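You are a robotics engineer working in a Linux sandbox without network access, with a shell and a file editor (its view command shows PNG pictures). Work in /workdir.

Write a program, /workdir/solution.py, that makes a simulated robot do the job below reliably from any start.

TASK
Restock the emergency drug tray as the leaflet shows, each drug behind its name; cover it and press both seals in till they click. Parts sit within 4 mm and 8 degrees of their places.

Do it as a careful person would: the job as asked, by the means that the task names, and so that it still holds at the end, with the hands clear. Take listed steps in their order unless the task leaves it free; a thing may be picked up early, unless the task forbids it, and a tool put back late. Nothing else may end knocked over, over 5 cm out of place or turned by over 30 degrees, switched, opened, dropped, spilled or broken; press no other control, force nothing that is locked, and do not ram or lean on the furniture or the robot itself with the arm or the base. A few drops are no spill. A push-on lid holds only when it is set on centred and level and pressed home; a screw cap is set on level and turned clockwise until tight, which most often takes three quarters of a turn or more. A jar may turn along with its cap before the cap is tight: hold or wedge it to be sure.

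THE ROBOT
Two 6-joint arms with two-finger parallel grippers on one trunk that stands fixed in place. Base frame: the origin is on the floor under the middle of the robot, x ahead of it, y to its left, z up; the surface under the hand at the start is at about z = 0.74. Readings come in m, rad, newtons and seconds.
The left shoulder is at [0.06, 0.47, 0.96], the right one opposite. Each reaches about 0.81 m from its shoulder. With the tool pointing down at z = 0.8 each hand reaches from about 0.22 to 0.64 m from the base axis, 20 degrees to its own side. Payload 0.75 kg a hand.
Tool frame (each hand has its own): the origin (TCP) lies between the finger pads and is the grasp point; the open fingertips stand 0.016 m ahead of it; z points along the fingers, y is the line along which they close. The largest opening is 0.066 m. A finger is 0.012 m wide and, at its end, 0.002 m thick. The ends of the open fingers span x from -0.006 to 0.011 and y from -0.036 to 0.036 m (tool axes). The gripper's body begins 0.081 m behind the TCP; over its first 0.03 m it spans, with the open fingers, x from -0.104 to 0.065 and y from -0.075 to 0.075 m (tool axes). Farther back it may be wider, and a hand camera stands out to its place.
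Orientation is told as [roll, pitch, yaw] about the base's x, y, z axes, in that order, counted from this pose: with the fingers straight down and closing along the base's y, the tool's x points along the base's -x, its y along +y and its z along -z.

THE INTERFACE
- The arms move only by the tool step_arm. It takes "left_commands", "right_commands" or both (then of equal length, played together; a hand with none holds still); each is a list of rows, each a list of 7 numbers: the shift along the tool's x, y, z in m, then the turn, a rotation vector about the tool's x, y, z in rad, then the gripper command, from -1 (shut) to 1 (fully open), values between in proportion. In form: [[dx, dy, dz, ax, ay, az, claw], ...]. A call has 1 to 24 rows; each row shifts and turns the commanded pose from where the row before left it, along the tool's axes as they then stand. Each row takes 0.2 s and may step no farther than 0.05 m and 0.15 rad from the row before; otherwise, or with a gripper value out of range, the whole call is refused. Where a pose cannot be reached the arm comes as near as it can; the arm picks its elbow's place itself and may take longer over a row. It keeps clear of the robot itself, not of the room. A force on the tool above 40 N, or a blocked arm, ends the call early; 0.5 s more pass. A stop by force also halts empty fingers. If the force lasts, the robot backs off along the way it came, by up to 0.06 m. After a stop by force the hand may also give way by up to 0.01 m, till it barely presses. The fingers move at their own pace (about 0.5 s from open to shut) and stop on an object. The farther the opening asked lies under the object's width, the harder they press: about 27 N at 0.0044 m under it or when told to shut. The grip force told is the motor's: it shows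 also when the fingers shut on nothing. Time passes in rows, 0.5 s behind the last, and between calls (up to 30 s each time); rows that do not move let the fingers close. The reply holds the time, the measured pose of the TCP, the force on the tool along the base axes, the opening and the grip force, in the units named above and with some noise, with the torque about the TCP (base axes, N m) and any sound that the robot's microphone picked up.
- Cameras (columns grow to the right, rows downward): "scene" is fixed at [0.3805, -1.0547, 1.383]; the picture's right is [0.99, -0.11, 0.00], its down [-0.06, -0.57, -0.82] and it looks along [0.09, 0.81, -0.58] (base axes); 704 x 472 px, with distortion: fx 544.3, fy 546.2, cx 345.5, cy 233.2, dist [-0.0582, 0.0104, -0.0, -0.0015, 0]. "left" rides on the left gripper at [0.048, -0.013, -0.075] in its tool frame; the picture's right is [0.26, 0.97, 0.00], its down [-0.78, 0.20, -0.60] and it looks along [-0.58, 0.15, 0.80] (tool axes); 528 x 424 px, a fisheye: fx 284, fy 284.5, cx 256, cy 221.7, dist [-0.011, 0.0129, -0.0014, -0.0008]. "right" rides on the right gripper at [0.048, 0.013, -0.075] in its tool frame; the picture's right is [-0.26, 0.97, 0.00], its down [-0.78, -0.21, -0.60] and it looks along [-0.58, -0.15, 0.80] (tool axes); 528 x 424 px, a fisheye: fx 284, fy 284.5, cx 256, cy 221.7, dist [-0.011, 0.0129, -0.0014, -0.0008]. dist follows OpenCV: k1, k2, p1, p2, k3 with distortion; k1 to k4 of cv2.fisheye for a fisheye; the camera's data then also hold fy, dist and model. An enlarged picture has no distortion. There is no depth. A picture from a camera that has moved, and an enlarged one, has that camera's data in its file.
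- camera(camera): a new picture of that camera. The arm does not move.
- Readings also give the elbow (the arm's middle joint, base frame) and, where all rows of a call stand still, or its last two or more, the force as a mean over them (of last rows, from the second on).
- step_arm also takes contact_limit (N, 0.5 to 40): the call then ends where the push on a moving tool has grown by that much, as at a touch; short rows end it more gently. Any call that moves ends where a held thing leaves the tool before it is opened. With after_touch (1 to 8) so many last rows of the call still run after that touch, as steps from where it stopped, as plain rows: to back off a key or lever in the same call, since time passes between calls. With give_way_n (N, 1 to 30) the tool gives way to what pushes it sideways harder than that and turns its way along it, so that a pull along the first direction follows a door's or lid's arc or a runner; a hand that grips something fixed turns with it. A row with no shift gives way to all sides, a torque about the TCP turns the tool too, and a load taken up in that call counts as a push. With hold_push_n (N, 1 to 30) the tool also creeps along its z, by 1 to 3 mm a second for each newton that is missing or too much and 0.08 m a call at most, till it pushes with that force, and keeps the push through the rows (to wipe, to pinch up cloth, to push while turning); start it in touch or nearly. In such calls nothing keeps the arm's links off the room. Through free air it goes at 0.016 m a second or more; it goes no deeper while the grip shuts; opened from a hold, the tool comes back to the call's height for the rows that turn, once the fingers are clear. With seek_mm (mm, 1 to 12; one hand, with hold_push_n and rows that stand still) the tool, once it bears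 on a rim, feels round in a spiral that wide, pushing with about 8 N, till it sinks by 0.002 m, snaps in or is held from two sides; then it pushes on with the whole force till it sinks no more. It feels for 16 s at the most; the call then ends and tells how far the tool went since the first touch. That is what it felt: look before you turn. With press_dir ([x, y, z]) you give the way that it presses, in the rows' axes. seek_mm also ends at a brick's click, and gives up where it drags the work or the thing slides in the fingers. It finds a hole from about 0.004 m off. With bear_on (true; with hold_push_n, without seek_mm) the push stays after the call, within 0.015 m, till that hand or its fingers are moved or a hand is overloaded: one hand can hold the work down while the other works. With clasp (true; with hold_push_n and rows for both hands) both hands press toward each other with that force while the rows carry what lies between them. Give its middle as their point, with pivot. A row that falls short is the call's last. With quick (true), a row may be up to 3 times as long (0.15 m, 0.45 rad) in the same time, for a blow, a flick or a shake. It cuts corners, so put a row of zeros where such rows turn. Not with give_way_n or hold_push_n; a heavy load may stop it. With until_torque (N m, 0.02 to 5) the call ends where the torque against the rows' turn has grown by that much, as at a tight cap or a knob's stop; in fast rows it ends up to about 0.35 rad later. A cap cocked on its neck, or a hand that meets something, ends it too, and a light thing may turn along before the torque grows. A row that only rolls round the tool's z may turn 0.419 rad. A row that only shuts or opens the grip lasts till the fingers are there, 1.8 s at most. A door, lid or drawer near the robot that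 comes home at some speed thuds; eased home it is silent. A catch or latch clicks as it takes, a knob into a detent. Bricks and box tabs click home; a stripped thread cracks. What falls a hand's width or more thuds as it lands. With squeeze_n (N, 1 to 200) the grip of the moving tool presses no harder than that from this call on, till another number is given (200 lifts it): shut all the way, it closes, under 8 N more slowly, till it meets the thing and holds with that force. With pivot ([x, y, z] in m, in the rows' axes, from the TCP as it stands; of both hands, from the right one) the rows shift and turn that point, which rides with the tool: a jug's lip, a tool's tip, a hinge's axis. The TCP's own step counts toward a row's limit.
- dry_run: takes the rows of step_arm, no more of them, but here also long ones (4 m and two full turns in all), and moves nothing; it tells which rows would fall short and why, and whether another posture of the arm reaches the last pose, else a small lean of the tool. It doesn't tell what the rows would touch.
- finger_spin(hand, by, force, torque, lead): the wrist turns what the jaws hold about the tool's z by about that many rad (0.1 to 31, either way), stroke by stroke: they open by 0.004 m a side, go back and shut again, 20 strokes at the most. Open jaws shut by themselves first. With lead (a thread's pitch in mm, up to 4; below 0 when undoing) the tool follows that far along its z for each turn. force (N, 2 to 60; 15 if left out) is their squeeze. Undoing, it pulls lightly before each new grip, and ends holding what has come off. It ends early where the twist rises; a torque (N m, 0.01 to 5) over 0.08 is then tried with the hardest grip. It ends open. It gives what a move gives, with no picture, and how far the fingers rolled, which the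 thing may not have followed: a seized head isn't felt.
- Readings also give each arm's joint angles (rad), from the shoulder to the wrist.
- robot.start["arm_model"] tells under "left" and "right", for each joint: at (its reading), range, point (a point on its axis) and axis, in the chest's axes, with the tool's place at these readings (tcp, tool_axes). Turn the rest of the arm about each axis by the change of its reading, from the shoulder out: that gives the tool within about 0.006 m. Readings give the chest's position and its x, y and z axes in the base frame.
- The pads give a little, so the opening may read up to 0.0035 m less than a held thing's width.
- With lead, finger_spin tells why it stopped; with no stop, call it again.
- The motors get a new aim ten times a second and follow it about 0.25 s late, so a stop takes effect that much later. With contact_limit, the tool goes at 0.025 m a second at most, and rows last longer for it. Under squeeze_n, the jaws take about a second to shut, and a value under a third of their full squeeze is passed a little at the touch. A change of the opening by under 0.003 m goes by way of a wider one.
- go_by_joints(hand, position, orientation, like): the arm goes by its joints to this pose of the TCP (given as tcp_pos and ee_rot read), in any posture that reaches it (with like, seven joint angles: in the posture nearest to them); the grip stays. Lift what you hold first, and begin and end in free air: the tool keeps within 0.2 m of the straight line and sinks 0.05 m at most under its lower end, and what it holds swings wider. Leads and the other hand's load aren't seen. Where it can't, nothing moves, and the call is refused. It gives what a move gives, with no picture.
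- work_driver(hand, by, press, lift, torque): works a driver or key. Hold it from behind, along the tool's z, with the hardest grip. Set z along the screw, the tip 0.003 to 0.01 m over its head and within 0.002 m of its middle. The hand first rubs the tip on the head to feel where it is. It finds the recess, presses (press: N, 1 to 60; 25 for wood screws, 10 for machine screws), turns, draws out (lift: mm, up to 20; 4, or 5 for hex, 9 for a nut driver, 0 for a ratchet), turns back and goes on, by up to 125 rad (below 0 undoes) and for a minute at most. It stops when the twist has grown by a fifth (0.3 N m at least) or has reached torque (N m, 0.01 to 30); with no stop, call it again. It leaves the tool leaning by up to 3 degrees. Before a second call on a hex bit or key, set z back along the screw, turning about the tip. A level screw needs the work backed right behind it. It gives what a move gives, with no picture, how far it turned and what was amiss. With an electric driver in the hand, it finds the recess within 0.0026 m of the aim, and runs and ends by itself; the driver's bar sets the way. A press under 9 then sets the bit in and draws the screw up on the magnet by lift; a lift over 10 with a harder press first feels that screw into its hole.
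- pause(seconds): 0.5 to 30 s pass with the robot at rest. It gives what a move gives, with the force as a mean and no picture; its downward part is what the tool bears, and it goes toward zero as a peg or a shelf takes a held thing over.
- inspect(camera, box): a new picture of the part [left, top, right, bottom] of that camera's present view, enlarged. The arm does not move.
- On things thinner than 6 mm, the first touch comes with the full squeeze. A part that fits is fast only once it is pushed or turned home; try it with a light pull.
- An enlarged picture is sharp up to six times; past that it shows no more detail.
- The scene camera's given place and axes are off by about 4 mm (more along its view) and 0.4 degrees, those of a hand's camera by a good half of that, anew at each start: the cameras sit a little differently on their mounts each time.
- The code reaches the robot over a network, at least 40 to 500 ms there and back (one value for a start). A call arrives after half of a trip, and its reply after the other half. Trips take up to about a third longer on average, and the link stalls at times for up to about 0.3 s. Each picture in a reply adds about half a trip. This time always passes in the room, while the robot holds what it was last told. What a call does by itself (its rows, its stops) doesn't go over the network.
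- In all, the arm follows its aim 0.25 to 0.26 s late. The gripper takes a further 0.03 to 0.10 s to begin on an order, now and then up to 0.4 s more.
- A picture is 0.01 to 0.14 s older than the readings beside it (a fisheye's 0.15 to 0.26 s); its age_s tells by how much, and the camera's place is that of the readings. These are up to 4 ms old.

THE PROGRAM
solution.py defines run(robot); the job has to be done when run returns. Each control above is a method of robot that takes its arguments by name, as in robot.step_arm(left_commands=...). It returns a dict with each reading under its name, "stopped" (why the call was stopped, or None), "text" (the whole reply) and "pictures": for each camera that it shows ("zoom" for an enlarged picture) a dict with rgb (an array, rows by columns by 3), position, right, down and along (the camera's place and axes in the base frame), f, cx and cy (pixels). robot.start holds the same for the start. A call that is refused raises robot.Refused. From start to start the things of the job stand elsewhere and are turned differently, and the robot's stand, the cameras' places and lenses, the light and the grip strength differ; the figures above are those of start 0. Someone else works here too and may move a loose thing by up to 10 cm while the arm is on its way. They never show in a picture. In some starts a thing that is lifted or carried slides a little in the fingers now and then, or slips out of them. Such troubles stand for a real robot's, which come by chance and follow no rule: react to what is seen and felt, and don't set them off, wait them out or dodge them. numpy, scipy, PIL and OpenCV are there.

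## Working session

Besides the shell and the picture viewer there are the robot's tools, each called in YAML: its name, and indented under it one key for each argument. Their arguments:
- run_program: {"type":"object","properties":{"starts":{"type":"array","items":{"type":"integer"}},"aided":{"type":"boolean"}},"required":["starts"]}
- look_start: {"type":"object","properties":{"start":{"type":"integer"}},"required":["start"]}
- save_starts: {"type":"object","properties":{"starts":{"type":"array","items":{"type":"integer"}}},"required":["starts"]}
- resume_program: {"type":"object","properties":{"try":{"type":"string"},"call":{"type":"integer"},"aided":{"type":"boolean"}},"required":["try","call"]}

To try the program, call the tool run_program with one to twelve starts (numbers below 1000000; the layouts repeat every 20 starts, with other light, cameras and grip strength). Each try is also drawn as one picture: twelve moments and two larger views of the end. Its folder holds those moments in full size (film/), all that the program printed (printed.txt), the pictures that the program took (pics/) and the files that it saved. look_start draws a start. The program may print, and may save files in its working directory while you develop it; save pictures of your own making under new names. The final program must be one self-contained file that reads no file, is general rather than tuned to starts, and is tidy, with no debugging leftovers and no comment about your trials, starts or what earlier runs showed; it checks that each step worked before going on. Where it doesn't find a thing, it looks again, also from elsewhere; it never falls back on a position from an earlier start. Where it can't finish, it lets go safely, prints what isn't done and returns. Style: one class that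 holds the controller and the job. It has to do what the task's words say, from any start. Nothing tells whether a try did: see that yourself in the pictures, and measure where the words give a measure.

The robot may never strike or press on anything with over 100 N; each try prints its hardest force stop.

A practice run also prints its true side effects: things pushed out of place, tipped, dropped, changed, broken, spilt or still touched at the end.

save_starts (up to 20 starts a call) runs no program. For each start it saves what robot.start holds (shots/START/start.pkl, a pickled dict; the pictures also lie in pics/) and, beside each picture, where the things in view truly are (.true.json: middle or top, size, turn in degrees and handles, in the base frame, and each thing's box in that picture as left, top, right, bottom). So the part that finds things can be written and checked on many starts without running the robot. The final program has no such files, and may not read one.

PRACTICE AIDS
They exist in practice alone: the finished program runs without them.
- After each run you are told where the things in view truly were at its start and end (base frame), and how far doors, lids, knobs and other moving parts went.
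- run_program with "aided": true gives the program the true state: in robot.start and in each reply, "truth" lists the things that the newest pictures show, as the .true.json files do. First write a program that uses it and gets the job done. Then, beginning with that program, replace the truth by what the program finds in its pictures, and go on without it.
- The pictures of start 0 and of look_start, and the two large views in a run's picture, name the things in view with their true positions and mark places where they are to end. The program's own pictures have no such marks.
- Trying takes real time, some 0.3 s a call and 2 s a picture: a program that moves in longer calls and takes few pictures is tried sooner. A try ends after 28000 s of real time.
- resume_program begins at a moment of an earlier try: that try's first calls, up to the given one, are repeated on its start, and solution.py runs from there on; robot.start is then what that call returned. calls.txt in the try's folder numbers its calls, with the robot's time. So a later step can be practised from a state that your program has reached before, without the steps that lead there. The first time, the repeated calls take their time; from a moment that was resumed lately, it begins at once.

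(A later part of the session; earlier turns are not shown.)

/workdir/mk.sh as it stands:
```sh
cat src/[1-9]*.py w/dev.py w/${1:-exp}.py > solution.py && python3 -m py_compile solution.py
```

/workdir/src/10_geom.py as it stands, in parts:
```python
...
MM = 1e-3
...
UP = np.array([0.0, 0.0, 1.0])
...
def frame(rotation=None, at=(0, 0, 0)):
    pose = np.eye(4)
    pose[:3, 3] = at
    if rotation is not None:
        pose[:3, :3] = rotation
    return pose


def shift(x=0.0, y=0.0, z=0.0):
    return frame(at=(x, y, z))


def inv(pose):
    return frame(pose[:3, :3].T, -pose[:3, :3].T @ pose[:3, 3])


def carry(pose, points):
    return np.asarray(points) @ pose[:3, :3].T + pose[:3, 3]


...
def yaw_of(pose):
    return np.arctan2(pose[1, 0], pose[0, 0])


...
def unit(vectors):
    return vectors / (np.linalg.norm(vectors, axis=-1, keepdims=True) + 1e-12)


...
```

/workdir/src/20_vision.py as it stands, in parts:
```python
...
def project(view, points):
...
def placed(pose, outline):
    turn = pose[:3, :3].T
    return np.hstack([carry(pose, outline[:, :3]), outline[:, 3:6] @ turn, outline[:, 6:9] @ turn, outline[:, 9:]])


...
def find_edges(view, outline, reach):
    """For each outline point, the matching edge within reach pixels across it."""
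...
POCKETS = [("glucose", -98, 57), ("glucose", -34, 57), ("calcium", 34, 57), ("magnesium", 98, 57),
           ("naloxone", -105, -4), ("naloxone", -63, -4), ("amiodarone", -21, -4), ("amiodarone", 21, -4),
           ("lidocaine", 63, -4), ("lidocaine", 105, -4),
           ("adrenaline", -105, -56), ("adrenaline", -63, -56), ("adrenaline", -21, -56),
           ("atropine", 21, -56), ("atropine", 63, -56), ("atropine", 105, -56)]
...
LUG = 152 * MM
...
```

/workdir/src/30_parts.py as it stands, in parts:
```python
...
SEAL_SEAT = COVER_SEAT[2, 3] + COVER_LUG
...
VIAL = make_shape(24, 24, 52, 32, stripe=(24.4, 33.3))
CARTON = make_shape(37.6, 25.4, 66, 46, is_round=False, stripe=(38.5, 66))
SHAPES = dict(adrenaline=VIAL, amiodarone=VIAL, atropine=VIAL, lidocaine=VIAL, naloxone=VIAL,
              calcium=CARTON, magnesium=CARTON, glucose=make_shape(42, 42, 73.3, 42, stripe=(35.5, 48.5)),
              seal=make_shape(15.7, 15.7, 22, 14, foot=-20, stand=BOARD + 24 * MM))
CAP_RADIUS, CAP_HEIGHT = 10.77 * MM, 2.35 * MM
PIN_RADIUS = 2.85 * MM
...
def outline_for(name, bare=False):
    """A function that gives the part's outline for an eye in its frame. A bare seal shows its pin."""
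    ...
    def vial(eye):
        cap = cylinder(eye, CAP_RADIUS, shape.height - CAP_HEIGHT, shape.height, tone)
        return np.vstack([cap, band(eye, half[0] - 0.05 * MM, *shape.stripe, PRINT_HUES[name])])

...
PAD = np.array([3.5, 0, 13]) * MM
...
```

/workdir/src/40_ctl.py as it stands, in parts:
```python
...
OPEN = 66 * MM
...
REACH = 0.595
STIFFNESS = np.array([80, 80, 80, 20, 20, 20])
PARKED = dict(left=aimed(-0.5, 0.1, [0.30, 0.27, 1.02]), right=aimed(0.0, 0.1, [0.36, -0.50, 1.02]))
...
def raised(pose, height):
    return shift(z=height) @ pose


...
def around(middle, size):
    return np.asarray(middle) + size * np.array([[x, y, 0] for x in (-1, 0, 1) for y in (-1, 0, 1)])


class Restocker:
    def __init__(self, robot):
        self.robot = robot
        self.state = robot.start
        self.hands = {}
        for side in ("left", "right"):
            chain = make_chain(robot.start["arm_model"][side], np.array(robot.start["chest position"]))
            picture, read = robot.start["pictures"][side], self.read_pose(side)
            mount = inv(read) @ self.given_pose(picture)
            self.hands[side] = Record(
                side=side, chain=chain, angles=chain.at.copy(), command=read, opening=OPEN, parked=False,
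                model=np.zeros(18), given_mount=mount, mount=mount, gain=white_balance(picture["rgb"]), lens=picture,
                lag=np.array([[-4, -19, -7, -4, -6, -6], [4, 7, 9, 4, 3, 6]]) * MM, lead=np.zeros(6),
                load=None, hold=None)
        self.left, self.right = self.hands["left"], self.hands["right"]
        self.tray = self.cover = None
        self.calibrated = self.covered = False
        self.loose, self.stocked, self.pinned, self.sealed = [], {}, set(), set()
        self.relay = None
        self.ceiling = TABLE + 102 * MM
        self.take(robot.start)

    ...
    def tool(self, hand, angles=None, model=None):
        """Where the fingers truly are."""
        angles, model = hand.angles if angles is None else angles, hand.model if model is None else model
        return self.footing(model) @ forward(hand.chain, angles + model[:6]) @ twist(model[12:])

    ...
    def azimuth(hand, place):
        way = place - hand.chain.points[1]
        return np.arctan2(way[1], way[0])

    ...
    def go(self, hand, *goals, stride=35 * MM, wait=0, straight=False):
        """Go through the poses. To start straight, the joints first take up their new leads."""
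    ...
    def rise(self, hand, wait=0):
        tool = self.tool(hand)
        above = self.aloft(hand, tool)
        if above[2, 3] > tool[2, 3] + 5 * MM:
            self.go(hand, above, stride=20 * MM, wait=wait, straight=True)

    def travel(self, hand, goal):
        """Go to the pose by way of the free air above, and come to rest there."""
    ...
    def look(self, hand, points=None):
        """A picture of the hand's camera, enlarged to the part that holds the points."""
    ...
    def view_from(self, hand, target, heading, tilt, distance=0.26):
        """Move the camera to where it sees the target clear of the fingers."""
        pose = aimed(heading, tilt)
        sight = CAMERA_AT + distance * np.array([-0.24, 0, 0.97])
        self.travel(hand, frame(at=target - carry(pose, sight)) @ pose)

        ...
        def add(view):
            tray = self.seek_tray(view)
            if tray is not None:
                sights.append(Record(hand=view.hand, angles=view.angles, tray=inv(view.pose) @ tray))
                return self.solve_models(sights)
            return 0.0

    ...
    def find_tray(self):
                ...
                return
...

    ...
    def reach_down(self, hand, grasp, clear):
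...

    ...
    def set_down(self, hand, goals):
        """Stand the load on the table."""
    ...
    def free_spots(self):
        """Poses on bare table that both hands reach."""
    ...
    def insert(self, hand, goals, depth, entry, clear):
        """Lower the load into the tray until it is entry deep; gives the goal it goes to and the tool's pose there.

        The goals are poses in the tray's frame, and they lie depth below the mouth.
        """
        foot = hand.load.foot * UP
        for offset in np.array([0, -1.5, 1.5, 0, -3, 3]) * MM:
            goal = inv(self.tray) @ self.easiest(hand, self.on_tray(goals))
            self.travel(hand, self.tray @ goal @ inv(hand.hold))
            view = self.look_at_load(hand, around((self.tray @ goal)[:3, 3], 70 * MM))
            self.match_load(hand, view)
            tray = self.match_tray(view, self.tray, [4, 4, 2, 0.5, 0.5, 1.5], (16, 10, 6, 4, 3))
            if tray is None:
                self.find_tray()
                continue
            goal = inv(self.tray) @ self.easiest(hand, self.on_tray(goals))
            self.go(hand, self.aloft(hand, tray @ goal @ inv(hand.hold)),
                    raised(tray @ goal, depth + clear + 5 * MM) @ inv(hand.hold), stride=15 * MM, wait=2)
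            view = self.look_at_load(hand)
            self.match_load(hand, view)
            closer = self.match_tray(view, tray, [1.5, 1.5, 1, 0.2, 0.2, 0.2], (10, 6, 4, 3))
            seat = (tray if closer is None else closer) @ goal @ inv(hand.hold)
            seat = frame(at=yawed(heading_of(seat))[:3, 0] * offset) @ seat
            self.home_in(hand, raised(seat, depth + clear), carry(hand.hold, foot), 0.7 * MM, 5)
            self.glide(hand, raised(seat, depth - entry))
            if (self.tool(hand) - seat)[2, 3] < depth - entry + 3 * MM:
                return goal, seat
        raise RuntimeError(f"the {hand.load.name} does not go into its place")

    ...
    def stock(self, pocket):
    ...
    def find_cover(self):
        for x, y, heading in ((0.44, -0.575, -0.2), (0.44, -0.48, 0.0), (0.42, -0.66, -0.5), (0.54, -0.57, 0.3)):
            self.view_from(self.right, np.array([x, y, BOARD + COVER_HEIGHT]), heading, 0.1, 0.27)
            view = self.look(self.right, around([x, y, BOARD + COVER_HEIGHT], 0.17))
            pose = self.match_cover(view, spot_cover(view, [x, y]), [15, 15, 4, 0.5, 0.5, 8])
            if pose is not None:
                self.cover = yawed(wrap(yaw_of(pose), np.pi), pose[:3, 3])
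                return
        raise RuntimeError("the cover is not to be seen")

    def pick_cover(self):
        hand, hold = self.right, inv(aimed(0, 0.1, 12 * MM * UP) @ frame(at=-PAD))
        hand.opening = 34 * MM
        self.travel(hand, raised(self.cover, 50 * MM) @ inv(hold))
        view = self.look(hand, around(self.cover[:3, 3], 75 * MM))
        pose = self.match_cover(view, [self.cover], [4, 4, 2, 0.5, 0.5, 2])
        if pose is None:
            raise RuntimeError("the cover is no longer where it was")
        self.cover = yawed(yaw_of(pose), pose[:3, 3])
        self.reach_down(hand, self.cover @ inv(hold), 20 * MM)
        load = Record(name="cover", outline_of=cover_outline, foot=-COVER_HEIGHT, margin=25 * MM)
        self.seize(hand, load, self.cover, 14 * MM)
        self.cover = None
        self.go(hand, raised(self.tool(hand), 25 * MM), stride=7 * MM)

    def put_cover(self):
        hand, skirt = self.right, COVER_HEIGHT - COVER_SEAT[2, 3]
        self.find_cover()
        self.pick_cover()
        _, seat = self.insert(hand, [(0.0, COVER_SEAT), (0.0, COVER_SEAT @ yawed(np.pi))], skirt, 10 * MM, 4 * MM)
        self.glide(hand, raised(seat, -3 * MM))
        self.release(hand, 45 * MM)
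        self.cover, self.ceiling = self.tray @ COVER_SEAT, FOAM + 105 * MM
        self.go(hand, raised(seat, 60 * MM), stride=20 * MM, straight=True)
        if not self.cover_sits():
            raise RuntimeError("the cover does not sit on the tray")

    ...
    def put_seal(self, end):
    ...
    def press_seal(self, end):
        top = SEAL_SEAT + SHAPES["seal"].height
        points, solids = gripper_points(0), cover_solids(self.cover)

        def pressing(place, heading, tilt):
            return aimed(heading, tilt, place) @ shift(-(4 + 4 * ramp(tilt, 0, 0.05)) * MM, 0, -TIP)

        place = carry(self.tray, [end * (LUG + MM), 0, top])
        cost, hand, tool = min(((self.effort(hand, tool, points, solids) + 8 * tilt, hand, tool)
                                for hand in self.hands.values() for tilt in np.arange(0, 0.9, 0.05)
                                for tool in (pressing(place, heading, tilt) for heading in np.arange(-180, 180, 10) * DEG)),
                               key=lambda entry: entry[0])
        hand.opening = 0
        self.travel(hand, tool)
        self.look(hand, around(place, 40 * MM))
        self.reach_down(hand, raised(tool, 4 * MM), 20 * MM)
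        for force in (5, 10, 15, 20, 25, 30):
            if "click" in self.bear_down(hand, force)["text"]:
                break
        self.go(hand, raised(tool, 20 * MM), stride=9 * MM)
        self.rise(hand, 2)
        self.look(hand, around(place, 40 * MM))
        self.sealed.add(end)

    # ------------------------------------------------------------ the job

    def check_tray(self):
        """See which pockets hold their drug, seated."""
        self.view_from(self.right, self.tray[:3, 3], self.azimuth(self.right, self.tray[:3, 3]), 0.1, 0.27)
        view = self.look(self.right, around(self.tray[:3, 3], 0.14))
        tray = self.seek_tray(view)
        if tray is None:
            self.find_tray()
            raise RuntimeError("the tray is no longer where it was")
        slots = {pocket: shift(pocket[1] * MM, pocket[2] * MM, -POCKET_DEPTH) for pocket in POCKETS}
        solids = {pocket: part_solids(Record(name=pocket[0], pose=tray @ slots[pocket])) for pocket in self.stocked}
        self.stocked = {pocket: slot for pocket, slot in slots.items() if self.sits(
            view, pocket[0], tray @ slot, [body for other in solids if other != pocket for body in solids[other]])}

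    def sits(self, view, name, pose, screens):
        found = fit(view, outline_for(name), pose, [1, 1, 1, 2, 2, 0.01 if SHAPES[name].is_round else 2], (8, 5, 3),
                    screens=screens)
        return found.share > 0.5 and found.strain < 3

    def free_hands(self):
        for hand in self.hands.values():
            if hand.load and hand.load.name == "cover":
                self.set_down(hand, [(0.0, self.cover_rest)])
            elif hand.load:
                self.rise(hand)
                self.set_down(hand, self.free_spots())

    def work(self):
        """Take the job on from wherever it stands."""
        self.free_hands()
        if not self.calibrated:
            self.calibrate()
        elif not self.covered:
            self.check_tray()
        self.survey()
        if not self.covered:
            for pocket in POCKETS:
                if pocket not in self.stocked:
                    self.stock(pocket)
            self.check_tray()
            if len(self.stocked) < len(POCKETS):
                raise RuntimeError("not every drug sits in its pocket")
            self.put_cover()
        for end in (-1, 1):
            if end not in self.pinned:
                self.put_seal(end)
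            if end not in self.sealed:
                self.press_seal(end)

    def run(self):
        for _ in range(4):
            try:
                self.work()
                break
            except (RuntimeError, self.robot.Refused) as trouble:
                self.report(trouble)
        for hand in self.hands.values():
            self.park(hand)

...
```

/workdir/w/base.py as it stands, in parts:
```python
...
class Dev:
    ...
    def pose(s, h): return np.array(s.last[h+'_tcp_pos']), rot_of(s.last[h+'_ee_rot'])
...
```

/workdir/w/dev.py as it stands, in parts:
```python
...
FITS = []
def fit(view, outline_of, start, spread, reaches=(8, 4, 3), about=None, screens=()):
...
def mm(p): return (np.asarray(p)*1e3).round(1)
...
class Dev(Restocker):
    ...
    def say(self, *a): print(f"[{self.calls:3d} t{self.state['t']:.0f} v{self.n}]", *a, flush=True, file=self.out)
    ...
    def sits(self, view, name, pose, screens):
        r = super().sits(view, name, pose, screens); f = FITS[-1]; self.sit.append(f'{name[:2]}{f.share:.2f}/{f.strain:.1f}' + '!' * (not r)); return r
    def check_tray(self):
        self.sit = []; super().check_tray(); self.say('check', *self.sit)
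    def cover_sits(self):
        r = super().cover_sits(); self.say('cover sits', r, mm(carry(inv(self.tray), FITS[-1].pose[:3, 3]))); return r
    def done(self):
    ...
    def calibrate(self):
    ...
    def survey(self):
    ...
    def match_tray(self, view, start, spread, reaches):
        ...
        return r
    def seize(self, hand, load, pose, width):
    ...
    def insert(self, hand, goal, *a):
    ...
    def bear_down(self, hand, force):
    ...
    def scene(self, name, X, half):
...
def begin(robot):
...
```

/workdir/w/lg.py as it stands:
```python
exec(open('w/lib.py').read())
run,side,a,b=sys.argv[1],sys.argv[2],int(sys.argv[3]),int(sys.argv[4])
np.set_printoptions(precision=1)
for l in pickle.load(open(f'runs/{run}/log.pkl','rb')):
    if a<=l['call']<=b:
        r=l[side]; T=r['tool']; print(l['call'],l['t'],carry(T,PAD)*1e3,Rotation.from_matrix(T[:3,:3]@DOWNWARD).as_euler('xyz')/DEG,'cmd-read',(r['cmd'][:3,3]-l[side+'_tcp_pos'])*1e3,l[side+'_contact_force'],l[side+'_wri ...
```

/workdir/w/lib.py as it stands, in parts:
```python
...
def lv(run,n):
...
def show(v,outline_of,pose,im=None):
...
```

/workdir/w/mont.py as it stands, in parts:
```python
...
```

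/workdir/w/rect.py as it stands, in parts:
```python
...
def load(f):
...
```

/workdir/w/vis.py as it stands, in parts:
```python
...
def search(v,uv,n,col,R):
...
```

```bash
cd /workdir; sed -i 's/CAP_RADIUS, CAP_HEIGHT = 10.77 \* MM/CAP_RADIUS, CAP_HEIGHT = 10.87 * MM/; s/band(eye, half\[0\] - 0.05 \* MM,/band(eye, half[0],/; s/CARTON = make_shape(37.6, 25.4,/CARTON = make_shape(37.95, 25.65,/' src/30_parts.py; python3 w/bias.py 015 | tail -11
```

```text
('glucose',) 10 mean [ 0.44 -0.24 -0.24 -0.32 -0.02 -0.2   0.88] sd [0.15 0.46 0.39 0.37 0.17 0.23 0.04]
('calcium',) 6 mean [ 0.24 -0.52 -0.09 -0.1   0.99 -0.5   0.9 ] sd [0.   0.32 0.17 0.36 0.35 0.15 0.03]
('adrenaline',) 14 mean [ 0.33 -0.29 -0.03 -0.34 -0.1   0.19  0.82] sd [0.11 0.54 0.3  0.31 0.31 0.4  0.05]
('atropine',) 15 mean [ 0.47 -0.58  0.08 -0.11 -0.26  0.19  0.73] sd [0.12 0.57 0.33 0.3  0.64 0.47 0.06]
('naloxone',) 8 mean [ 0.37 -0.5  -0.09 -0.25  0.17 -0.07  0.81] sd [0.02 0.53 0.35 0.28 0.29 0.22 0.06]
('amiodarone',) 11 mean [ 0.41 -0.39 -0.06 -0.07 -0.11 -0.09  0.8 ] sd [0.17 0.28 0.3  0.2  0.47 0.31 0.05]
('lidocaine',) 9 mean [ 0.24 -0.25  0.18 -0.33 -0.36  0.15  0.85] sd [0.07 0.36 0.56 0.32 0.33 0.24 0.03]
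0 8 [ 0.19 -0.12  0.18 -0.41 -0.14  0.18  0.85] [0.03 0.61 0.44 0.33 0.29 0.21 0.03]
0.25 23 [ 0.3  -0.32 -0.06 -0.15 -0.12  0.2   0.79] [0.02 0.3  0.36 0.3  0.34 0.37 0.04]
0.35 14 [ 0.4  -0.38 -0.07 -0.3  -0.15 -0.06  0.81] [0.05 0.46 0.31 0.26 0.59 0.23 0.09]
0.5 12 [ 0.59 -0.8   0.16 -0.1  -0.19  0.02  0.76] [0.06 0.54 0.36 0.28 0.64 0.54 0.07]
```

```bash
cd /workdir; cat > w/gl.py <<'E'
import sys,re,glob,numpy as np
np.set_printoptions(precision=2,suppress=True)
def vec(s): return np.array([float(x) for x in s.replace(',',' ').split()])
P=[];I=[]
for f in sorted(sum((glob.glob(f'runs/{a}*/out.txt') for a in sys.argv[1:]),[])):
    L=open(f).read().split('\n')
    for i,l in enumerate(L):
        if '  glide' in l and '  home' in L[i-1]:
            h=vec(re.findall(r'\[([^\]]*)\]',L[i-1])[-1]); g=vec(re.findall(r'\[([^\]]*)\]',l)[1])
            m=re.search(r'head (\S+)',L[i+1])
            if not m: continue
            a=float(m.group(1)); R=np.array([[np.cos(a),np.sin(a),0],[-np.sin(a),np.cos(a),0],[0,0,1]])
            (P if 'seize' in L[i+1] else I).append(np.r_[R@h,R@g,R@(g-h),len(re.findall(r'\[([^\]]*)\]',L[i-1]))-1])
for n,A in(('pick',P),('ins',I)): A=np.array(A); print(n,len(A),A.mean(0),A.std(0))
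E
python3 w/gl.py 015; cat > w/b2.py <<'E'
exec(open('w/lib.py').read())
# residuals of outline pieces at the true pose
R={}
for run in ('015_start3','015_start4','015_start5','015_start6'):
    for n in range(10,80):
        if not os.path.exists(f'runs/{run}/v{n:03d}.pkl'): continue
        d=pickle.load(open(f'runs/{run}/v{n:03d}.pkl','rb'))
        if not d['load'] or SHAPES.get(d['load']) is not VIAL: continue
        v=lv(run,n); P=v.tool@v.hold; pad=v.tool@frame(at=PAD)
        f=fit(v,outline_for(v.load),P,[3,.5,3,.6,5,.6],(6,4,3),about=pad); P=f.pose
        eye=carry(inv(P),v.pose[:3,3]); o=outline_for(v.load)(eye); t,nn,g,vis=find_edges(v,placed(P,o),3)
        r=((t-project(v,carry(P,o[:,:3])))*nn).sum(1)/v.focal[0]*np.linalg.norm(eye-o[:,:3],axis=1)*1e3
        z=o[:,2]*1e3; lat=np.abs(o[:,:2]@unit(np.array([-eye[1],eye[0]])))>.008
        for nm,m in dict(far=(z>51.9)&~lat,farside=(z>51.9)&lat,near=(abs(z-49.65)<.01)&~lat,nearside=(abs(z-49.65)<.01)&lat,hi=abs(z-33.3)<.01,lo=abs(z-24.4)<.01).items():
            if (m&g).any(): R.setdefault(nm,[]).append(np.median(r[m&g]))
        R.setdefault('hand',[]).append(carry(inv(v.tool)@P,[0,0,.032])*1e3); R.setdefault('doubt',[]).append(f.doubt[:3]*1e3)
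for k,a in R.items(): print(k,len(a),np.mean(a,0).round(3),np.std(a,0).round(3))
E
python3 w/b2.py
```

```text
pick 78 [-0.01 -0.12 -0.07  0.1  -0.37  0.25  0.11 -0.25  0.32  2.18] [0.81 0.8  1.41 0.9  0.95 1.24 1.08 0.89 1.78 0.61]
ins 64 [-0.05 -0.05  0.09 -0.02  0.24  0.36  0.02  0.3   0.27  2.84] [0.47 0.42 0.82 0.66 0.61 0.84 0.66 0.56 0.72 1.27]
far 115 0.053 0.03
farside 115 -0.158 0.073
near 115 0.077 0.192
nearside 57 -0.112 0.167
hi 115 0.0 0.034
lo 115 0.002 0.017
hand 115 [ 3.39  0.16 12.44] [1.35 0.07 1.45]
doubt 115 [0.06 0.05 0.11] [0.01 0.01 0.01]
```

```bash
cd /workdir; sed -i 's/CAP_RADIUS, CAP_HEIGHT = 10.87 \* MM/CAP_RADIUS, CAP_HEIGHT = 10.77 * MM/; s/CARTON = make_shape(37.95, 25.65,/CARTON = make_shape(37.6, 25.4,/' src/30_parts.py
python3 - <<'E'
s=open('src/40_ctl.py').read()
def rep(a,b):
    global s
    assert s.count(a)==1,(s.count(a),a)
    s=s.replace(a,b)
rep("np.array([0, -1.5, 1.5, 0, -3, 3]) * MM","np.array([-0.7, -2, 0.7, -0.7, -3.3, 2]) * MM")
rep('''        self.view_from(self.right, self.tray[:3, 3], self.azimuth(self.right, self.tray[:3, 3]), 0.1, 0.27)
        view = self.look(self.right, around(self.tray[:3, 3], 0.14))
''','''        self.right.opening = OPEN
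        self.view_from(self.right, carry(self.tray, [0, 65 * MM, 45 * MM]), yaw_of(self.tray) + np.pi / 2, 0.3, 0.24)
        view = self.look(self.right, around(raised(self.tray, 30 * MM)[:3, 3], 0.14))
''')
rep('''        return found.share > 0.5 and found.strain < 3
''','''        top = SHAPES[name].height * UP
        return found.share > 0.45 and np.linalg.norm(carry(found.pose, top) - carry(pose, top)) < 4.5 * MM
''')
open('src/40_ctl.py','w').write(s)
d=open('w/dev.py').read()
d=d.replace("{f.strain:.1f}' + '!'","{np.linalg.norm(carry(f.pose, SHAPES[name].height*UP)-carry(pose, SHAPES[name].height*UP))*1e3:.1f}' + '!'")
open('w/dev.py','w').write(d)
E
cat > w/exp4.py <<'E'
def run(robot):
    d = begin(robot)
    try:
        d.calibrate(); d.survey()
        d.put_cover()
        for end in (-1, 1):
            d.put_seal(end); d.scene(f'a{end}', carry(d.tray, [end*LUG, 0, .02]), 30); d.press_seal(end); d.scene(f'b{end}', carry(d.tray, [end*LUG, 0, .02]), 30)
    except Exception: traceback.print_exc(file=d.out)
    finally: d.done()
E
sh mk.sh exp4
```

```text
(no output)
```

run_program:
  starts: [0,1,7]

```text
start 0: the program ran to its end; ended at 57 s after 33 calls; force stops 0; side effects: none; picture: runs/016_start0/film.png
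truly, at the start (base frame, m): emergency drug tray middle [0.503, -0.254, 0.757], turned -98.0 degrees; adrenaline vial middle [0.383, -0.026, 0.772], turned -115.0 degrees; adrenaline vial middle [0.328, 0.028, 0.772], turned -78.0 degrees; adrenaline vial middle [0.438, 0.082, 0.772], turned -91.0 degrees; atropine vial middle [0.383, 0.136, 0.772], turned -104.0 degrees; atropine vial middle [0.438, -0.026, 0.772], turned -67.0 degrees; atropine vial middle [0.328, 0.136, 0.772], turned -80.0 degrees; naloxone vial middle [0.383, 0.082, 0.772], turned -93.0 degrees; naloxone vial middle [0.438, 0.028, 0.772], turned -106.0 degrees; amiodarone vial middle [0.328, -0.026, 0.772], turned -69.0 degrees; amiodarone vial middle [0.438, 0.136, 0.772], turned -82.0 degrees; lidocaine vial middle [0.328, 0.082, 0.772], turned -95.0 degrees; lidocaine vial middle [0.383, 0.028, 0.772], turned -108.0 degrees; glucose vial middle [0.503, 0.127, 0.782], turned -98.0 degrees; calcium carton middle [0.573, 0.125, 0.779], turned -85.0 degrees; glucose vial middle [0.503, 0.052, 0.782], turned -78.0 degrees
truly, at the end (base frame, m): emergency drug tray middle [0.503, -0.254, 0.757], turned -98.0 degrees; adrenaline vial middle [0.383, -0.026, 0.772], turned -115.0 degrees; adrenaline vial middle [0.328, 0.028, 0.772], turned -78.0 degrees; adrenaline vial middle [0.438, 0.082, 0.772], turned -91.0 degrees; atropine vial middle [0.383, 0.136, 0.772], turned -104.0 degrees; atropine vial middle [0.438, -0.026, 0.772], turned -67.0 degrees; atropine vial middle [0.328, 0.136, 0.772], turned -80.0 degrees; naloxone vial middle [0.383, 0.082, 0.772], turned -93.0 degrees; naloxone vial middle [0.438, 0.028, 0.772], turned -106.0 degrees; amiodarone vial middle [0.328, -0.026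, 0.772], turned -69.0 degrees; amiodarone vial middle [0.438, 0.136, 0.772], turned -82.0 degrees; lidocaine vial middle [0.328, 0.082, 0.772], turned -95.0 degrees; lidocaine vial middle [0.383, 0.028, 0.772], turned -108.0 degrees; glucose vial middle [0.503, 0.127, 0.782], turned -98.0 degrees; calcium carton middle [0.573, 0.125, 0.779], turned -85.0 degrees; glucose vial middle [0.503, 0.052, 0.782], turned -78.0 degrees

start 1: the program ran to its end; ended at 178 s after 103 calls; force stops 1, the hardest at 44 N; side effects: none; picture: runs/016_start1/film.png
truly, at the start (base frame, m): emergency drug tray middle [0.475, -0.274, 0.757], turned -87.0 degrees; adrenaline vial middle [0.383, -0.026, 0.772], turned -115.0 degrees; adrenaline vial middle [0.328, 0.028, 0.772], turned -78.0 degrees; adrenaline vial middle [0.438, 0.082, 0.772], turned -91.0 degrees; atropine vial middle [0.383, 0.136, 0.772], turned -104.0 degrees; atropine vial middle [0.438, -0.026, 0.772], turned -67.0 degrees; atropine vial middle [0.328, 0.136, 0.772], turned -80.0 degrees; naloxone vial middle [0.383, 0.082, 0.772], turned -93.0 degrees; naloxone vial middle [0.438, 0.028, 0.772], turned -106.0 degrees; amiodarone vial middle [0.328, -0.026, 0.772], turned -69.0 degrees; amiodarone vial middle [0.438, 0.136, 0.772], turned -82.0 degrees; lidocaine vial middle [0.328, 0.082, 0.772], turned -95.0 degrees; lidocaine vial middle [0.383, 0.028, 0.772], turned -108.0 degrees; glucose vial middle [0.503, 0.127, 0.782], turned -98.0 degrees; calcium carton middle [0.573, 0.125, 0.779], turned -85.0 degrees; glucose vial middle [0.503, 0.052, 0.782], turned -78.0 degrees
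truly, at the end (base frame, m): emergency drug tray middle [0.475, -0.274, 0.757], turned -87.0 degrees; adrenaline vial middle [0.383, -0.026, 0.772], turned -115.0 degrees; adrenaline vial middle [0.328, 0.028, 0.772], turned -78.0 degrees; adrenaline vial middle [0.438, 0.082, 0.772], turned -91.0 degrees; atropine vial middle [0.383, 0.136, 0.772], turned -104.0 degrees; atropine vial middle [0.438, -0.026, 0.772], turned -67.0 degrees; atropine vial middle [0.328, 0.136, 0.772], turned -80.0 degrees; naloxone vial middle [0.383, 0.082, 0.772], turned -93.0 degrees; naloxone vial middle [0.438, 0.028, 0.772], turned -106.0 degrees; amiodarone vial middle [0.328, -0.026, 0.772], turned -69.0 degrees; amiodarone vial middle [0.438, 0.136, 0.772], turned -82.0 degrees; lidocaine vial middle [0.328, 0.082, 0.772], turned -95.0 degrees; lidocaine vial middle [0.383, 0.028, 0.772], turned -108.0 degrees; glucose vial middle [0.503, 0.127, 0.782], turned -98.0 degrees; calcium carton middle [0.573, 0.125, 0.779], turned -85.0 degrees; glucose vial middle [0.503, 0.052, 0.782], turned -78.0 degrees

start 7: the program ran to its end; ended at 155 s after 79 calls; force stops 1, the hardest at 47 N; side effects: none; picture: runs/016_start7/film.png
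truly, at the start (base frame, m): emergency drug tray middle [0.464, -0.252, 0.757], turned -88.0 degrees; adrenaline vial middle [0.383, -0.026, 0.772], turned -115.0 degrees; adrenaline vial middle [0.328, 0.028, 0.772], turned -78.0 degrees; adrenaline vial middle [0.438, 0.082, 0.772], turned -91.0 degrees; atropine vial middle [0.383, 0.136, 0.772], turned -104.0 degrees; atropine vial middle [0.438, -0.026, 0.772], turned -67.0 degrees; atropine vial middle [0.328, 0.136, 0.772], turned -80.0 degrees; naloxone vial middle [0.383, 0.082, 0.772], turned -93.0 degrees; naloxone vial middle [0.438, 0.028, 0.772], turned -106.0 degrees; amiodarone vial middle [0.328, -0.026, 0.772], turned -69.0 degrees; amiodarone vial middle [0.438, 0.136, 0.772], turned -82.0 degrees; lidocaine vial middle [0.328, 0.082, 0.772], turned -95.0 degrees; lidocaine vial middle [0.383, 0.028, 0.772], turned -108.0 degrees; glucose vial middle [0.503, 0.127, 0.782], turned -98.0 degrees; calcium carton middle [0.573, 0.125, 0.779], turned -85.0 degrees; glucose vial middle [0.503, 0.052, 0.782], turned -78.0 degrees
truly, at the end (base frame, m): emergency drug tray middle [0.464, -0.252, 0.757], turned -88.0 degrees; adrenaline vial middle [0.383, -0.026, 0.772], turned -115.0 degrees; adrenaline vial middle [0.328, 0.028, 0.772], turned -78.0 degrees; adrenaline vial middle [0.438, 0.082, 0.772], turned -91.0 degrees; atropine vial middle [0.383, 0.136, 0.772], turned -104.0 degrees; atropine vial middle [0.438, -0.026, 0.772], turned -67.0 degrees; atropine vial middle [0.328, 0.136, 0.772], turned -80.0 degrees; naloxone vial middle [0.383, 0.082, 0.772], turned -93.0 degrees; naloxone vial middle [0.438, 0.028, 0.772], turned -106.0 degrees; amiodarone vial middle [0.328, -0.026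, 0.772], turned -69.0 degrees; amiodarone vial middle [0.438, 0.136, 0.772], turned -82.0 degrees; lidocaine vial middle [0.328, 0.082, 0.772], turned -95.0 degrees; lidocaine vial middle [0.383, 0.028, 0.772], turned -108.0 degrees; glucose vial middle [0.503, 0.127, 0.782], turned -98.0 degrees; calcium carton middle [0.573, 0.125, 0.779], turned -85.0 degrees; glucose vial middle [0.503, 0.052, 0.782], turned -78.0 degrees
```

```bash
cd /workdir; for s in 0 1 7; do echo == $s; sed -n '13,200p' runs/016_start$s/out.txt | grep -vE "survey|^ +[~^]+$|^  File|^    [a-z]" | cut -c1-250; done
```

```text
== 0
[ 25 t46 v12]   cover 358 0.99 [ 437.5 -575.6  828.4] [  -0.3    0.2 -178.5]
[ 27 t49 v13]   cover 263 0.91 [ 437.3 -575.5  828.2] [0.4 0.  1.4]
[ 30 t54 v13]   home [ 0.1  3.3 -1.9] [ 0.4 -0.2 -0.7]
[ 31 t55 v13]   glide [1.9 0.6 0.7] F [2.0, -0.7, 3.2]
Traceback (most recent call last):
RuntimeError: the fingers did not close on the cover
[ 33 t57 v13] real 105 cpu 18
== 1
[ 25 t47 v12]   cover 369 1.0 [ 477.7 -597.7  827.9] [ 0.3 -0.1  3.8]
[ 27 t49 v13]   cover 269 0.92 [ 477.7 -597.7  827.5] [0.4 0.  3.8]
[ 30 t55 v13]   home [ 0.6  2.6 -1.8] [ 0.7 -0.4 -0.2]
[ 31 t56 v13]   glide [ 1.   1.1 -0.2] F [0.9, -0.7, 2.4]
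[ 32 t57 v13] seize right cover [ 477.7 -597.7  827.5] tilt 0.1 head 0.06 gap 14.9 moved [-0.  -0.1 -0.5]
[ 36 t64 v14]   load 17 166 0.7 [-0.2 -0.5 -0. ] [-0.5 -0.6  0.1]
[ 36 t64 v14]   tray 581 0.67 [-0.1 -0.3  0. ] [-0.   0.1 -0. ]
[ 38 t68 v15]   load 1 173 0.73 [ 0.  -0.  -0.1] [ 0.  0. -0.]
[ 38 t68 v15]   tray 382 0.76 [ 0.1 -0.2  0.1] [ 0. -0. -0.]
[ 42 t76 v15]   home [ 0.1 -0.9 -0.1] [ 0.8 -0.6 -0.7] [-1.1 -0.3 -2. ] [-0.1  0.3  0.1]
[ 43 t77 v15]   glide [-0.2  1.5  0.9] F [0.2, 0.1, 0.2]
[ 43 t77 v15] inserted cover head 1.63
[ 44 t79 v15]   glide [0.9 2.8 3.3] F [0.6, -1.3, 5.6]
[ 48 t84 v16]   cover 359 0.97 [ 475.6 -272.6  833.5] [  0.    0.  -86.4]
[ 48 t84 v16] cover sits True [-1.3  1.  59.5]
[ 54 t99 v17]   home [ 2.3 -1.2  1.3] [ 1.7 -1.   0.4] [ 0.5 -0.1 -0.1]
[ 55 t100 v17]   glide [-0.5  0.7  0. ] F [0.7, 0.8, 1.8]
[ 56 t101 v17] seize right seal [498.4 -22.3 770.3] tilt 0.37 head 0.87 gap 14.9 moved [ 0.2  0.5 -0.8]
[ 60 t109 v18]   load 1 54 0.98 [-0.6  0.7 -0. ] [-0.2 -0.   0. ]
[ 60 t109 v18]   tray 468 0.67 [-0.4 -0.3  0.2] [-0.1 -0.  -0. ]
[ 62 t112 v19]   load 1 54 0.96 [ 0.  -0.1  0. ] [-0.1 -0.2 -0. ]
[ 62 t112 v19]   tray 366 0.85 [-0.1  0.2  0.2] [-0. -0. -0.]
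[ 66 t120 v19]   home [ 3.5 -0.1  2.1] [ 1.3 -0.   0.9] [-0.4 -0.9  0.2] [ 0.9 -0.1  0.6]
[ 67 t121 v19]   glide [1.7 0.3 5.2] F [0.2, 0.0, 5.9]
[ 70 t125 v20]   load 1 54 1.0 [-0.1  0.2 -0.1] [0.2 0.  0. ]
[ 70 t125 v20]   tray 463 0.66 [ 0.3 -0.2  0.4] [-0.1 -0.   0. ]
[ 72 t128 v21]   load 1 53 0.96 [-0.2  0.1 -0.1] [-0.2 -0.1 -0. ]
[ 72 t128 v21]   tray 370 0.84 [-0.3  0.1  0. ] [ 0. -0. -0.]
[ 77 t138 v21]   home [3.5 0.2 2.4] [ 0.4 -1.3 -0.9] [-0.4 -1.8 -0.4] [-2.6 -1.4 -2.6] [1.5 1.  1.5]
[ 78 t139 v21]   glide [2.  0.5 5.4] F [-2.4, -3.1, 5.2]
[ 81 t142 v22]   load 1 55 1.0 [ 0.1 -0.1  0.1] [0.3 0.4 0. ]
[ 81 t142 v22]   tray 455 0.65 [0.2 0.  0.3] [-0.  -0.1  0. ]
[ 83 t146 v23]   load 1 52 0.96 [ 0.2 -0.3  0.3] [0.1 0.1 0. ]
[ 83 t146 v23]   tray 368 0.86 [-0.2  0.1  0.1] [-0. -0. -0.]
[ 88 t155 v23]   home [ 0.8 -1.2  0.2] [1.2 1.  2.2] [-1.2 -1.7 -2.7] [1.5 2.1 2.9] [ 0.2 -0.3  0.6]
[ 89 t157 v23]   glide [0.  0.2 0.5] F [1.5, 0.3, 1.9]
[ 89 t157 v23] inserted seal head -1.33
[ 90 t157 v23]   glide [ 0.   0.4 -0.1] F [1.3, 0.7, 2.6]
[ 99 t173 v24]   home [1.4 0.7 1.7] [-1.1 -0.7  0.9]
[100 t174 v24]   glide [-0.7 -0.   0.9] F [1.4, 0.4, 1.9]
[101 t175 v24] NOTE None ['heard: snap']
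[101 t175 v24]   bear 5 moved [-1.4 -0.8 -4.4] at [-150.3   -2.4   26.5] F [-0.1, -0.2, 14.9]
[102 t177 v24]   bear 10 moved [ 0.2  0.  -0.4] at [-150.2   -2.1   26.1] F [2.0, 1.3, 33.5]
[103 t178 v24] NOTE stopped in row 3 (right hand): the force on the tool passed its limit at 44 N (the readings are from after the stop); the commanded pose is now the measured one ['stops so far: 1, the hardest at 44 N', 'stopped in row 3 (right han
Traceback (most recent call last):
RuntimeError: the right hand was stopped: stopped in row 3 (right hand): the force on the tool passed its limit at 44 N (the readings are from after the stop); the commanded pose is now the measured one
[103 t178 v24] real 293 cpu 27
== 7
[ 25 t52 v12]   cover 370 1.0 [ 462.7 -578.3  827.8] [  0.    0.  174.5]
[ 27 t55 v13]   cover 224 0.77 [ 463.5 -578.6  828.1] [ 0.5  0.2 -5.5]
[ 30 t61 v13]   home [ 0.8  6.  -2.4] [-0.1  1.2 -0.5]
[ 31 t62 v13]   glide [-0.3  0.7 -0.4] F [1.7, -0.1, 2.4]
[ 32 t64 v13] seize right cover [ 463.5 -578.6  828.1] tilt 0.1 head -0.1 gap 15.1 moved [ 0.   0.1 -0.6]
[ 36 t72 v14]   load 4 188 0.7 [ 0.2 -0.5 -0.3] [-0.1 -0.8  0.1]
[ 36 t72 v14]   tray 584 0.65 [-0.1  0.5  0. ] [ 0.1 -0.   0.1]
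[ 38 t76 v15]   load 1 189 0.72 [ 0.  0. -0.] [-0.1  0.  -0. ]
[ 38 t76 v15]   tray 420 0.68 [-0.1 -0.4 -0.1] [0.  0.1 0. ]
[ 40 t80 v15]   home [-2.   1.7 -0.3] [-0.2  0.1 -0. ]
[ 41 t82 v15]   glide [-0.1  0.4  1. ] F [0.4, 0.8, 0.9]
[ 41 t82 v15] inserted cover head 1.61
[ 42 t83 v15]   glide [0.6 0.7 3.5] F [0.8, 1.0, 5.4]
[ 46 t89 v16]   cover 358 0.97 [ 476.6 -244.7  833.5] [  0.    0.  -87.6]
[ 46 t89 v16] cover sits True [ 1.2  0.9 59.5]
[ 52 t106 v17]   home [-1.3 -2.8  1. ] [-0.3  0.4  0.8]
[ 53 t107 v17]   glide [-0.8  0.7  0.3] F [2.7, -2.6, 1.6]
[ 54 t108 v17] seize left seal [507.8 -13.3 770.6] tilt 0.6 head -0.35 gap 14.5 moved [-0.2  0.5 -1.5]
[ 58 t115 v18]   load 1 57 0.98 [ 0.2  1.  -1. ] [-0.5 -0.1  0. ]
[ 58 t115 v18]   tray 686 0.77 [-0.9 -0.1  0.3] [-0.  -0.  -0.1]
[ 60 t119 v19]   load 1 56 0.98 [-0. -0. -0.] [ 0.3  0.1 -0. ]
[ 60 t119 v19]   tray 260 0.88 [ 0.3 -0.1 -0.1] [ 0. -0. -0.]
[ 63 t126 v19]   home [-1.3 -0.5 -1.3] [-0.6 -1.2  2.3] [-0.4  0.1  0.7]
[ 64 t128 v19]   glide [0.4 0.1 1.5] F [1.3, -2.4, 2.7]
[ 64 t128 v19] inserted seal head -1.01
[ 65 t129 v19]   glide [0.3 0.1 1.6] F [1.0, -2.8, 2.7]
[ 75 t148 v20]   home [-0.1  1.2  1.6] [0.2 1.4 2. ] [ 0.7 -0.6  1.7]
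[ 76 t150 v20]   glide [ 0.9 -0.5  1.1] F [1.1, 0.3, 2.6]
[ 77 t151 v20] NOTE None ['heard: snap']
[ 77 t151 v20]   bear 5 moved [-0.8 -2.2 -4.8] at [-148.3   -0.2   26.3] F [0.8, 2.1, 14.9]
[ 78 t153 v20]   bear 10 moved [ 0.2 -0.5  0.2] at [-147.8    0.    26.5] F [2.3, 2.3, 34.7]
[ 79 t154 v20] NOTE stopped in row 4 (right hand): the force on the tool passed its limit at 47 N (the readings are from after the stop); the commanded pose is now the measured one ['stops so far: 1, the hardest at 47 N', 'stopped in row 4 (right han
Traceback (most recent call last):
RuntimeError: the right hand was stopped: stopped in row 4 (right hand): the force on the tool passed its limit at 47 N (the readings are from after the stop); the commanded pose is now the measured one
[ 79 t154 v20] real 240 cpu 24
```

```bash
cd /workdir; python3 w/lg.py 016_start0 right 30 33; python3 w/lg.py 016_start1 right 98 103; python3 - <<'E'
exec(open('w/lib.py').read())
ims=[]
for r,n in (('016_start1',24),('016_start7',20)):
    v=lv(r,n); P=v.tray@shift(-LUG,0,SEAL_SEAT)
    f=fit(v,outline_for('seal'),P,[.5,.5,5,1,1,.01],(16,10,6,4,3)); print(f.count,f.share,carry(inv(v.tray),f.pose[:3,3])*1e3)
    ims.append(cv2.resize(show(v,outline_for('seal'),f.pose),(480,480)))
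    s=pickle.load(open(f'runs/{r}/a-1.pkl','rb')); ims.append(cv2.resize(np.asarray(s['rgb'])[...,::-1],(480,480)))
cv2.imwrite('w/a.png',np.hstack(ims))
E
```

```text
30 53.9 [ 437.7 -575.6  859.6] [ 0.2 -5.7  1.3] cmd-read [-0.8 -0.4 -1.5] [-0.2, -0.6, 3.0] [0.03, 0.13, 0.04] 0.034 0.1 
31 55.0 [ 439.2 -574.9  840.9] [ 0.4 -5.9  1.5] cmd-read [-2.5 -0.9 -2.8] [2.0, -0.7, 3.2] [0.01, 0.08, 0.01] 0.034 0.0 
32 56.0 [ 439.  -575.   840.6] [ 0.4 -5.9  1.5] cmd-read [-2.3 -0.8 -2.5] [2.8, -2.3, 5.4] [0.13, 0.15, 0.1] 0.0163 26.5 
33 57.3 [ 438.1 -574.7  840. ] [ 0.5 -5.7  1.5] cmd-read [-1.4 -1.1 -1.9] [-0.6, -0.9, 1.6] [-0.01, 0.05, 0.05] 0.0237 0.1 
98 170.9 [ 466.5 -119.5  828.9] [-0.3 -0.  89.9] cmd-read [-5.6  0.4 -6.8] [1.9, 1.3, 2.3] [-0.07, 0.01, -0.1] 0.0 16.0 
99 172.8 [ 464.  -120.8  828.1] [-0.   0.  89.8] cmd-read [-4.2  1.2 -7.4] [1.2, 1.1, 2.5] [-0.09, -0.02, -0.08] 0.0 16.7 
100 174.0 [ 464.4 -120.2  808.1] [-0.   0.  89.9] cmd-read [-4.8  0.3 -7.2] [1.4, 0.4, 1.9] [-0.05, 0.03, -0.07] 0.0 16.8 
101 175.4 [ 462.9 -121.   803.7] [ 0.3  0.1 90.1] cmd-read [-12.3  -5.8 -24.4] [-0.1, -0.2, 14.9] [-0.09, -0.08, -0.07] 0.0 16.7 
102 176.8 [ 463.1 -121.   803.3] [ 0.2  0.2 90.2] cmd-read [-23.  -14.4 -49.7] [2.0, 1.3, 33.5] [-0.22, -0.06, -0.07] 0.0 16.2 
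103 178.0 [ 463.3 -120.9  803.9] [ 0.2 -0.1 90.2] cmd-read [-32.8 -22.8 -71.7] [-3.1, -2.0, 0.3] [-0.08, -0.02, -0.03] 0.0 0.1 stopped in row 3 (right hand): the force on the tool passed its limit at 44 N (the readings are from after the stop); the commanded pose is now the measured one
52 0.896551724137931 [-151.76   -0.51    7.21]
53 0.9137931034482759 [-152.66    0.42    7.71]
```

View /workdir/w/a.png

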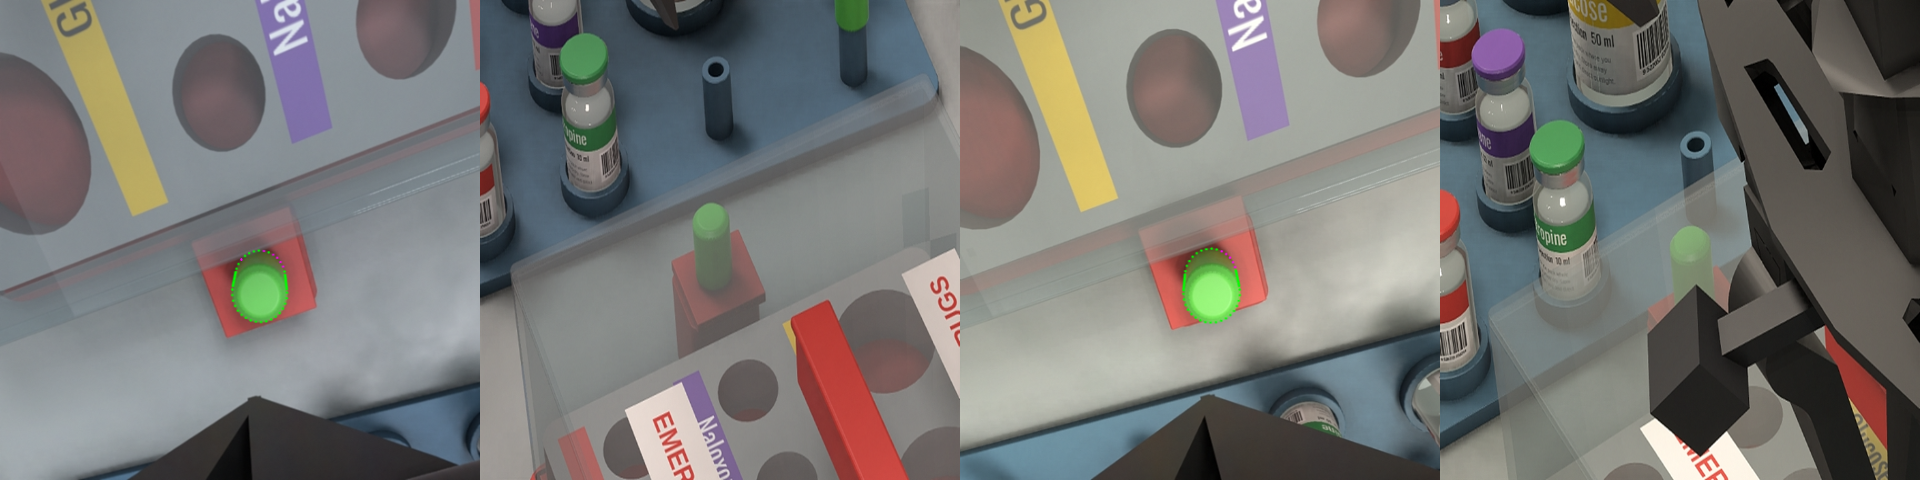

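```bash
cd /workdir; python3 - <<'E'
s=open('src/40_ctl.py').read()
def rep(a,b):
    global s
    assert s.count(a)==1,(s.count(a),a)
    s=s.replace(a,b)
rep("STIFFNESS = np.array([80, 80, 80, 20, 20, 20])","STIFFNESS = np.array([200, 200, 200, 25, 25, 25])")
rep("self.seize(hand, load, self.cover, 14 * MM)\n        self.cover = None","self.seize(hand, load, self.cover, 16 * MM)\n        self.cover_rest, self.cover = self.cover, None")
rep("self.tray = self.cover = None","self.tray = self.cover = self.cover_rest = None")
rep("self.calibrated = self.covered = False","self.calibrated = self.filled = self.covered = False")
rep('''        self.find_cover()
        self.pick_cover()
''','''        if not hand.load:
            self.find_cover()
            self.pick_cover()
''')
rep('''        for x, y, heading in ((0.44, -0.575, -0.2), (0.44, -0.48, 0.0), (0.42, -0.66, -0.5), (0.54, -0.57, 0.3)):
''','''        stations = [(0.44, -0.575, -0.2), (0.44, -0.48, 0.0), (0.42, -0.66, -0.5), (0.54, -0.57, 0.3)]
        stations.insert(0 if self.cover_rest is not None else 4, (*self.tray[:2, 3], 0.3))
        for x, y, heading in stations:
''')
rep("[15, 15, 4, 0.5, 0.5, 8]","[15, 15, 15, 3, 3, 8]")
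rep("[4, 4, 2, 0.5, 0.5, 2]","[4, 4, 2, 3, 3, 2]")
a=s.index("        hand.opening = 0\n        self.travel(hand, tool)"); b=s.index("    # ------------------------------------------------------------ the job")
s=s[:a]+'''        hand.opening = 0
        self.travel(hand, tool)
        before = self.tray
        self.seal_height(hand, end)
        tool = self.tray @ inv(before) @ tool
        if np.linalg.norm((self.tray - before)[:2, 3]) > 10 * MM:
            raise RuntimeError("the tray is no longer where it was")
        self.reach_down(hand, raised(tool, 5 * MM), 15 * MM)
        for force in (12, 17, 22, 27):
            if any(sound in self.bear_down(hand, force)["text"] for sound in ("snap", "click")):
                break
        self.go(hand, raised(tool, 20 * MM), stride=12 * MM, straight=True)
        self.rise(hand, 2)
        if self.seal_height(hand, end) > 1.8 * MM:
            raise RuntimeError("a seal did not click home")
        self.sealed.add(end)

    def seal_height(self, hand, end):
        """How far the seal stands above its seat."""
        view = self.look(hand, around(carry(self.tray, [end * 125 * MM, 0, 10 * MM]), 70 * MM))
        tray = self.match_tray(view, self.tray, [4, 4, 2, 0.5, 0.5, 1.5], (16, 10, 6, 4, 3))
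        if tray is None:
            self.find_tray()
            raise RuntimeError("the tray is no longer where it was")
        seat = tray @ shift(end * LUG, 0, SEAL_SEAT)
        found = fit(view, outline_for("seal"), raised(seat, 2 * MM), [0.5, 0.5, 5, 1, 1, 0.01], (16, 10, 6, 4, 3))
        if found.share < 0.5:
            self.pinned.discard(end)
            raise RuntimeError("a seal is not in its lug")
        return (found.pose - seat)[2, 3]

'''+s[b:]
rep('''            if any(sound in self.bear_down(hand, force)["text"] for sound in ("snap", "click")):
''','''            heard = self.bear_down(hand, force)["text"]
            if "snap" in heard or "click" in heard:
''')
a=s.index("    def free_hands(self):"); b=s.index("    def run(self):")
s=s[:a]+'''    def free_hands(self):
        for hand in self.hands.values():
            if hand.load and hand.load.name != "cover":
                self.rise(hand)
                self.set_down(hand, self.free_spots())

    def fill_tray(self):
        for pocket in POCKETS:
            if pocket not in self.stocked:
                self.stock(pocket)
        self.check_tray()
        if len(self.stocked) < len(POCKETS):
            raise RuntimeError("not every drug sits in its pocket")
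        self.filled = True

    def work(self):
        """Take the job on from wherever it stands."""
        self.free_hands()
        if not self.calibrated:
            self.calibrate()
        elif not self.filled:
            self.check_tray()
        if not self.filled:
            self.survey()
            self.fill_tray()
        if not self.covered:
            self.put_cover()
        if len(self.pinned) < 2:
            self.survey()
        for end in (-1, 1):
            if end not in self.pinned:
                self.put_seal(end)
            if end not in self.sealed:
                self.press_seal(end)

'''+s[b:]
open('src/40_ctl.py','w').write(s)
d=open('w/dev.py').read()
d=d.replace("    def cover_sits(self):","""    def seal_height(self, hand, end):
        try: r = super().seal_height(hand, end)
        finally: self.say('seal', end, hand.side, FITS[-1].count, round(FITS[-1].share, 2), mm(carry(inv(self.tray), FITS[-1].pose[:3, 3])))
        return r
    def cover_sits(self):""")
open('w/dev.py','w').write(d)
E
cat > w/sum.sh <<'E'
for d in runs/$1*; do echo == $d; grep -E "TROUBLE|NOTE|check|cover sits|bear|Error|real|\] seal" $d/out.txt | cut -c1-${2:-230}; done
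E
sh mk.sh full
```

```text
(no output)
```

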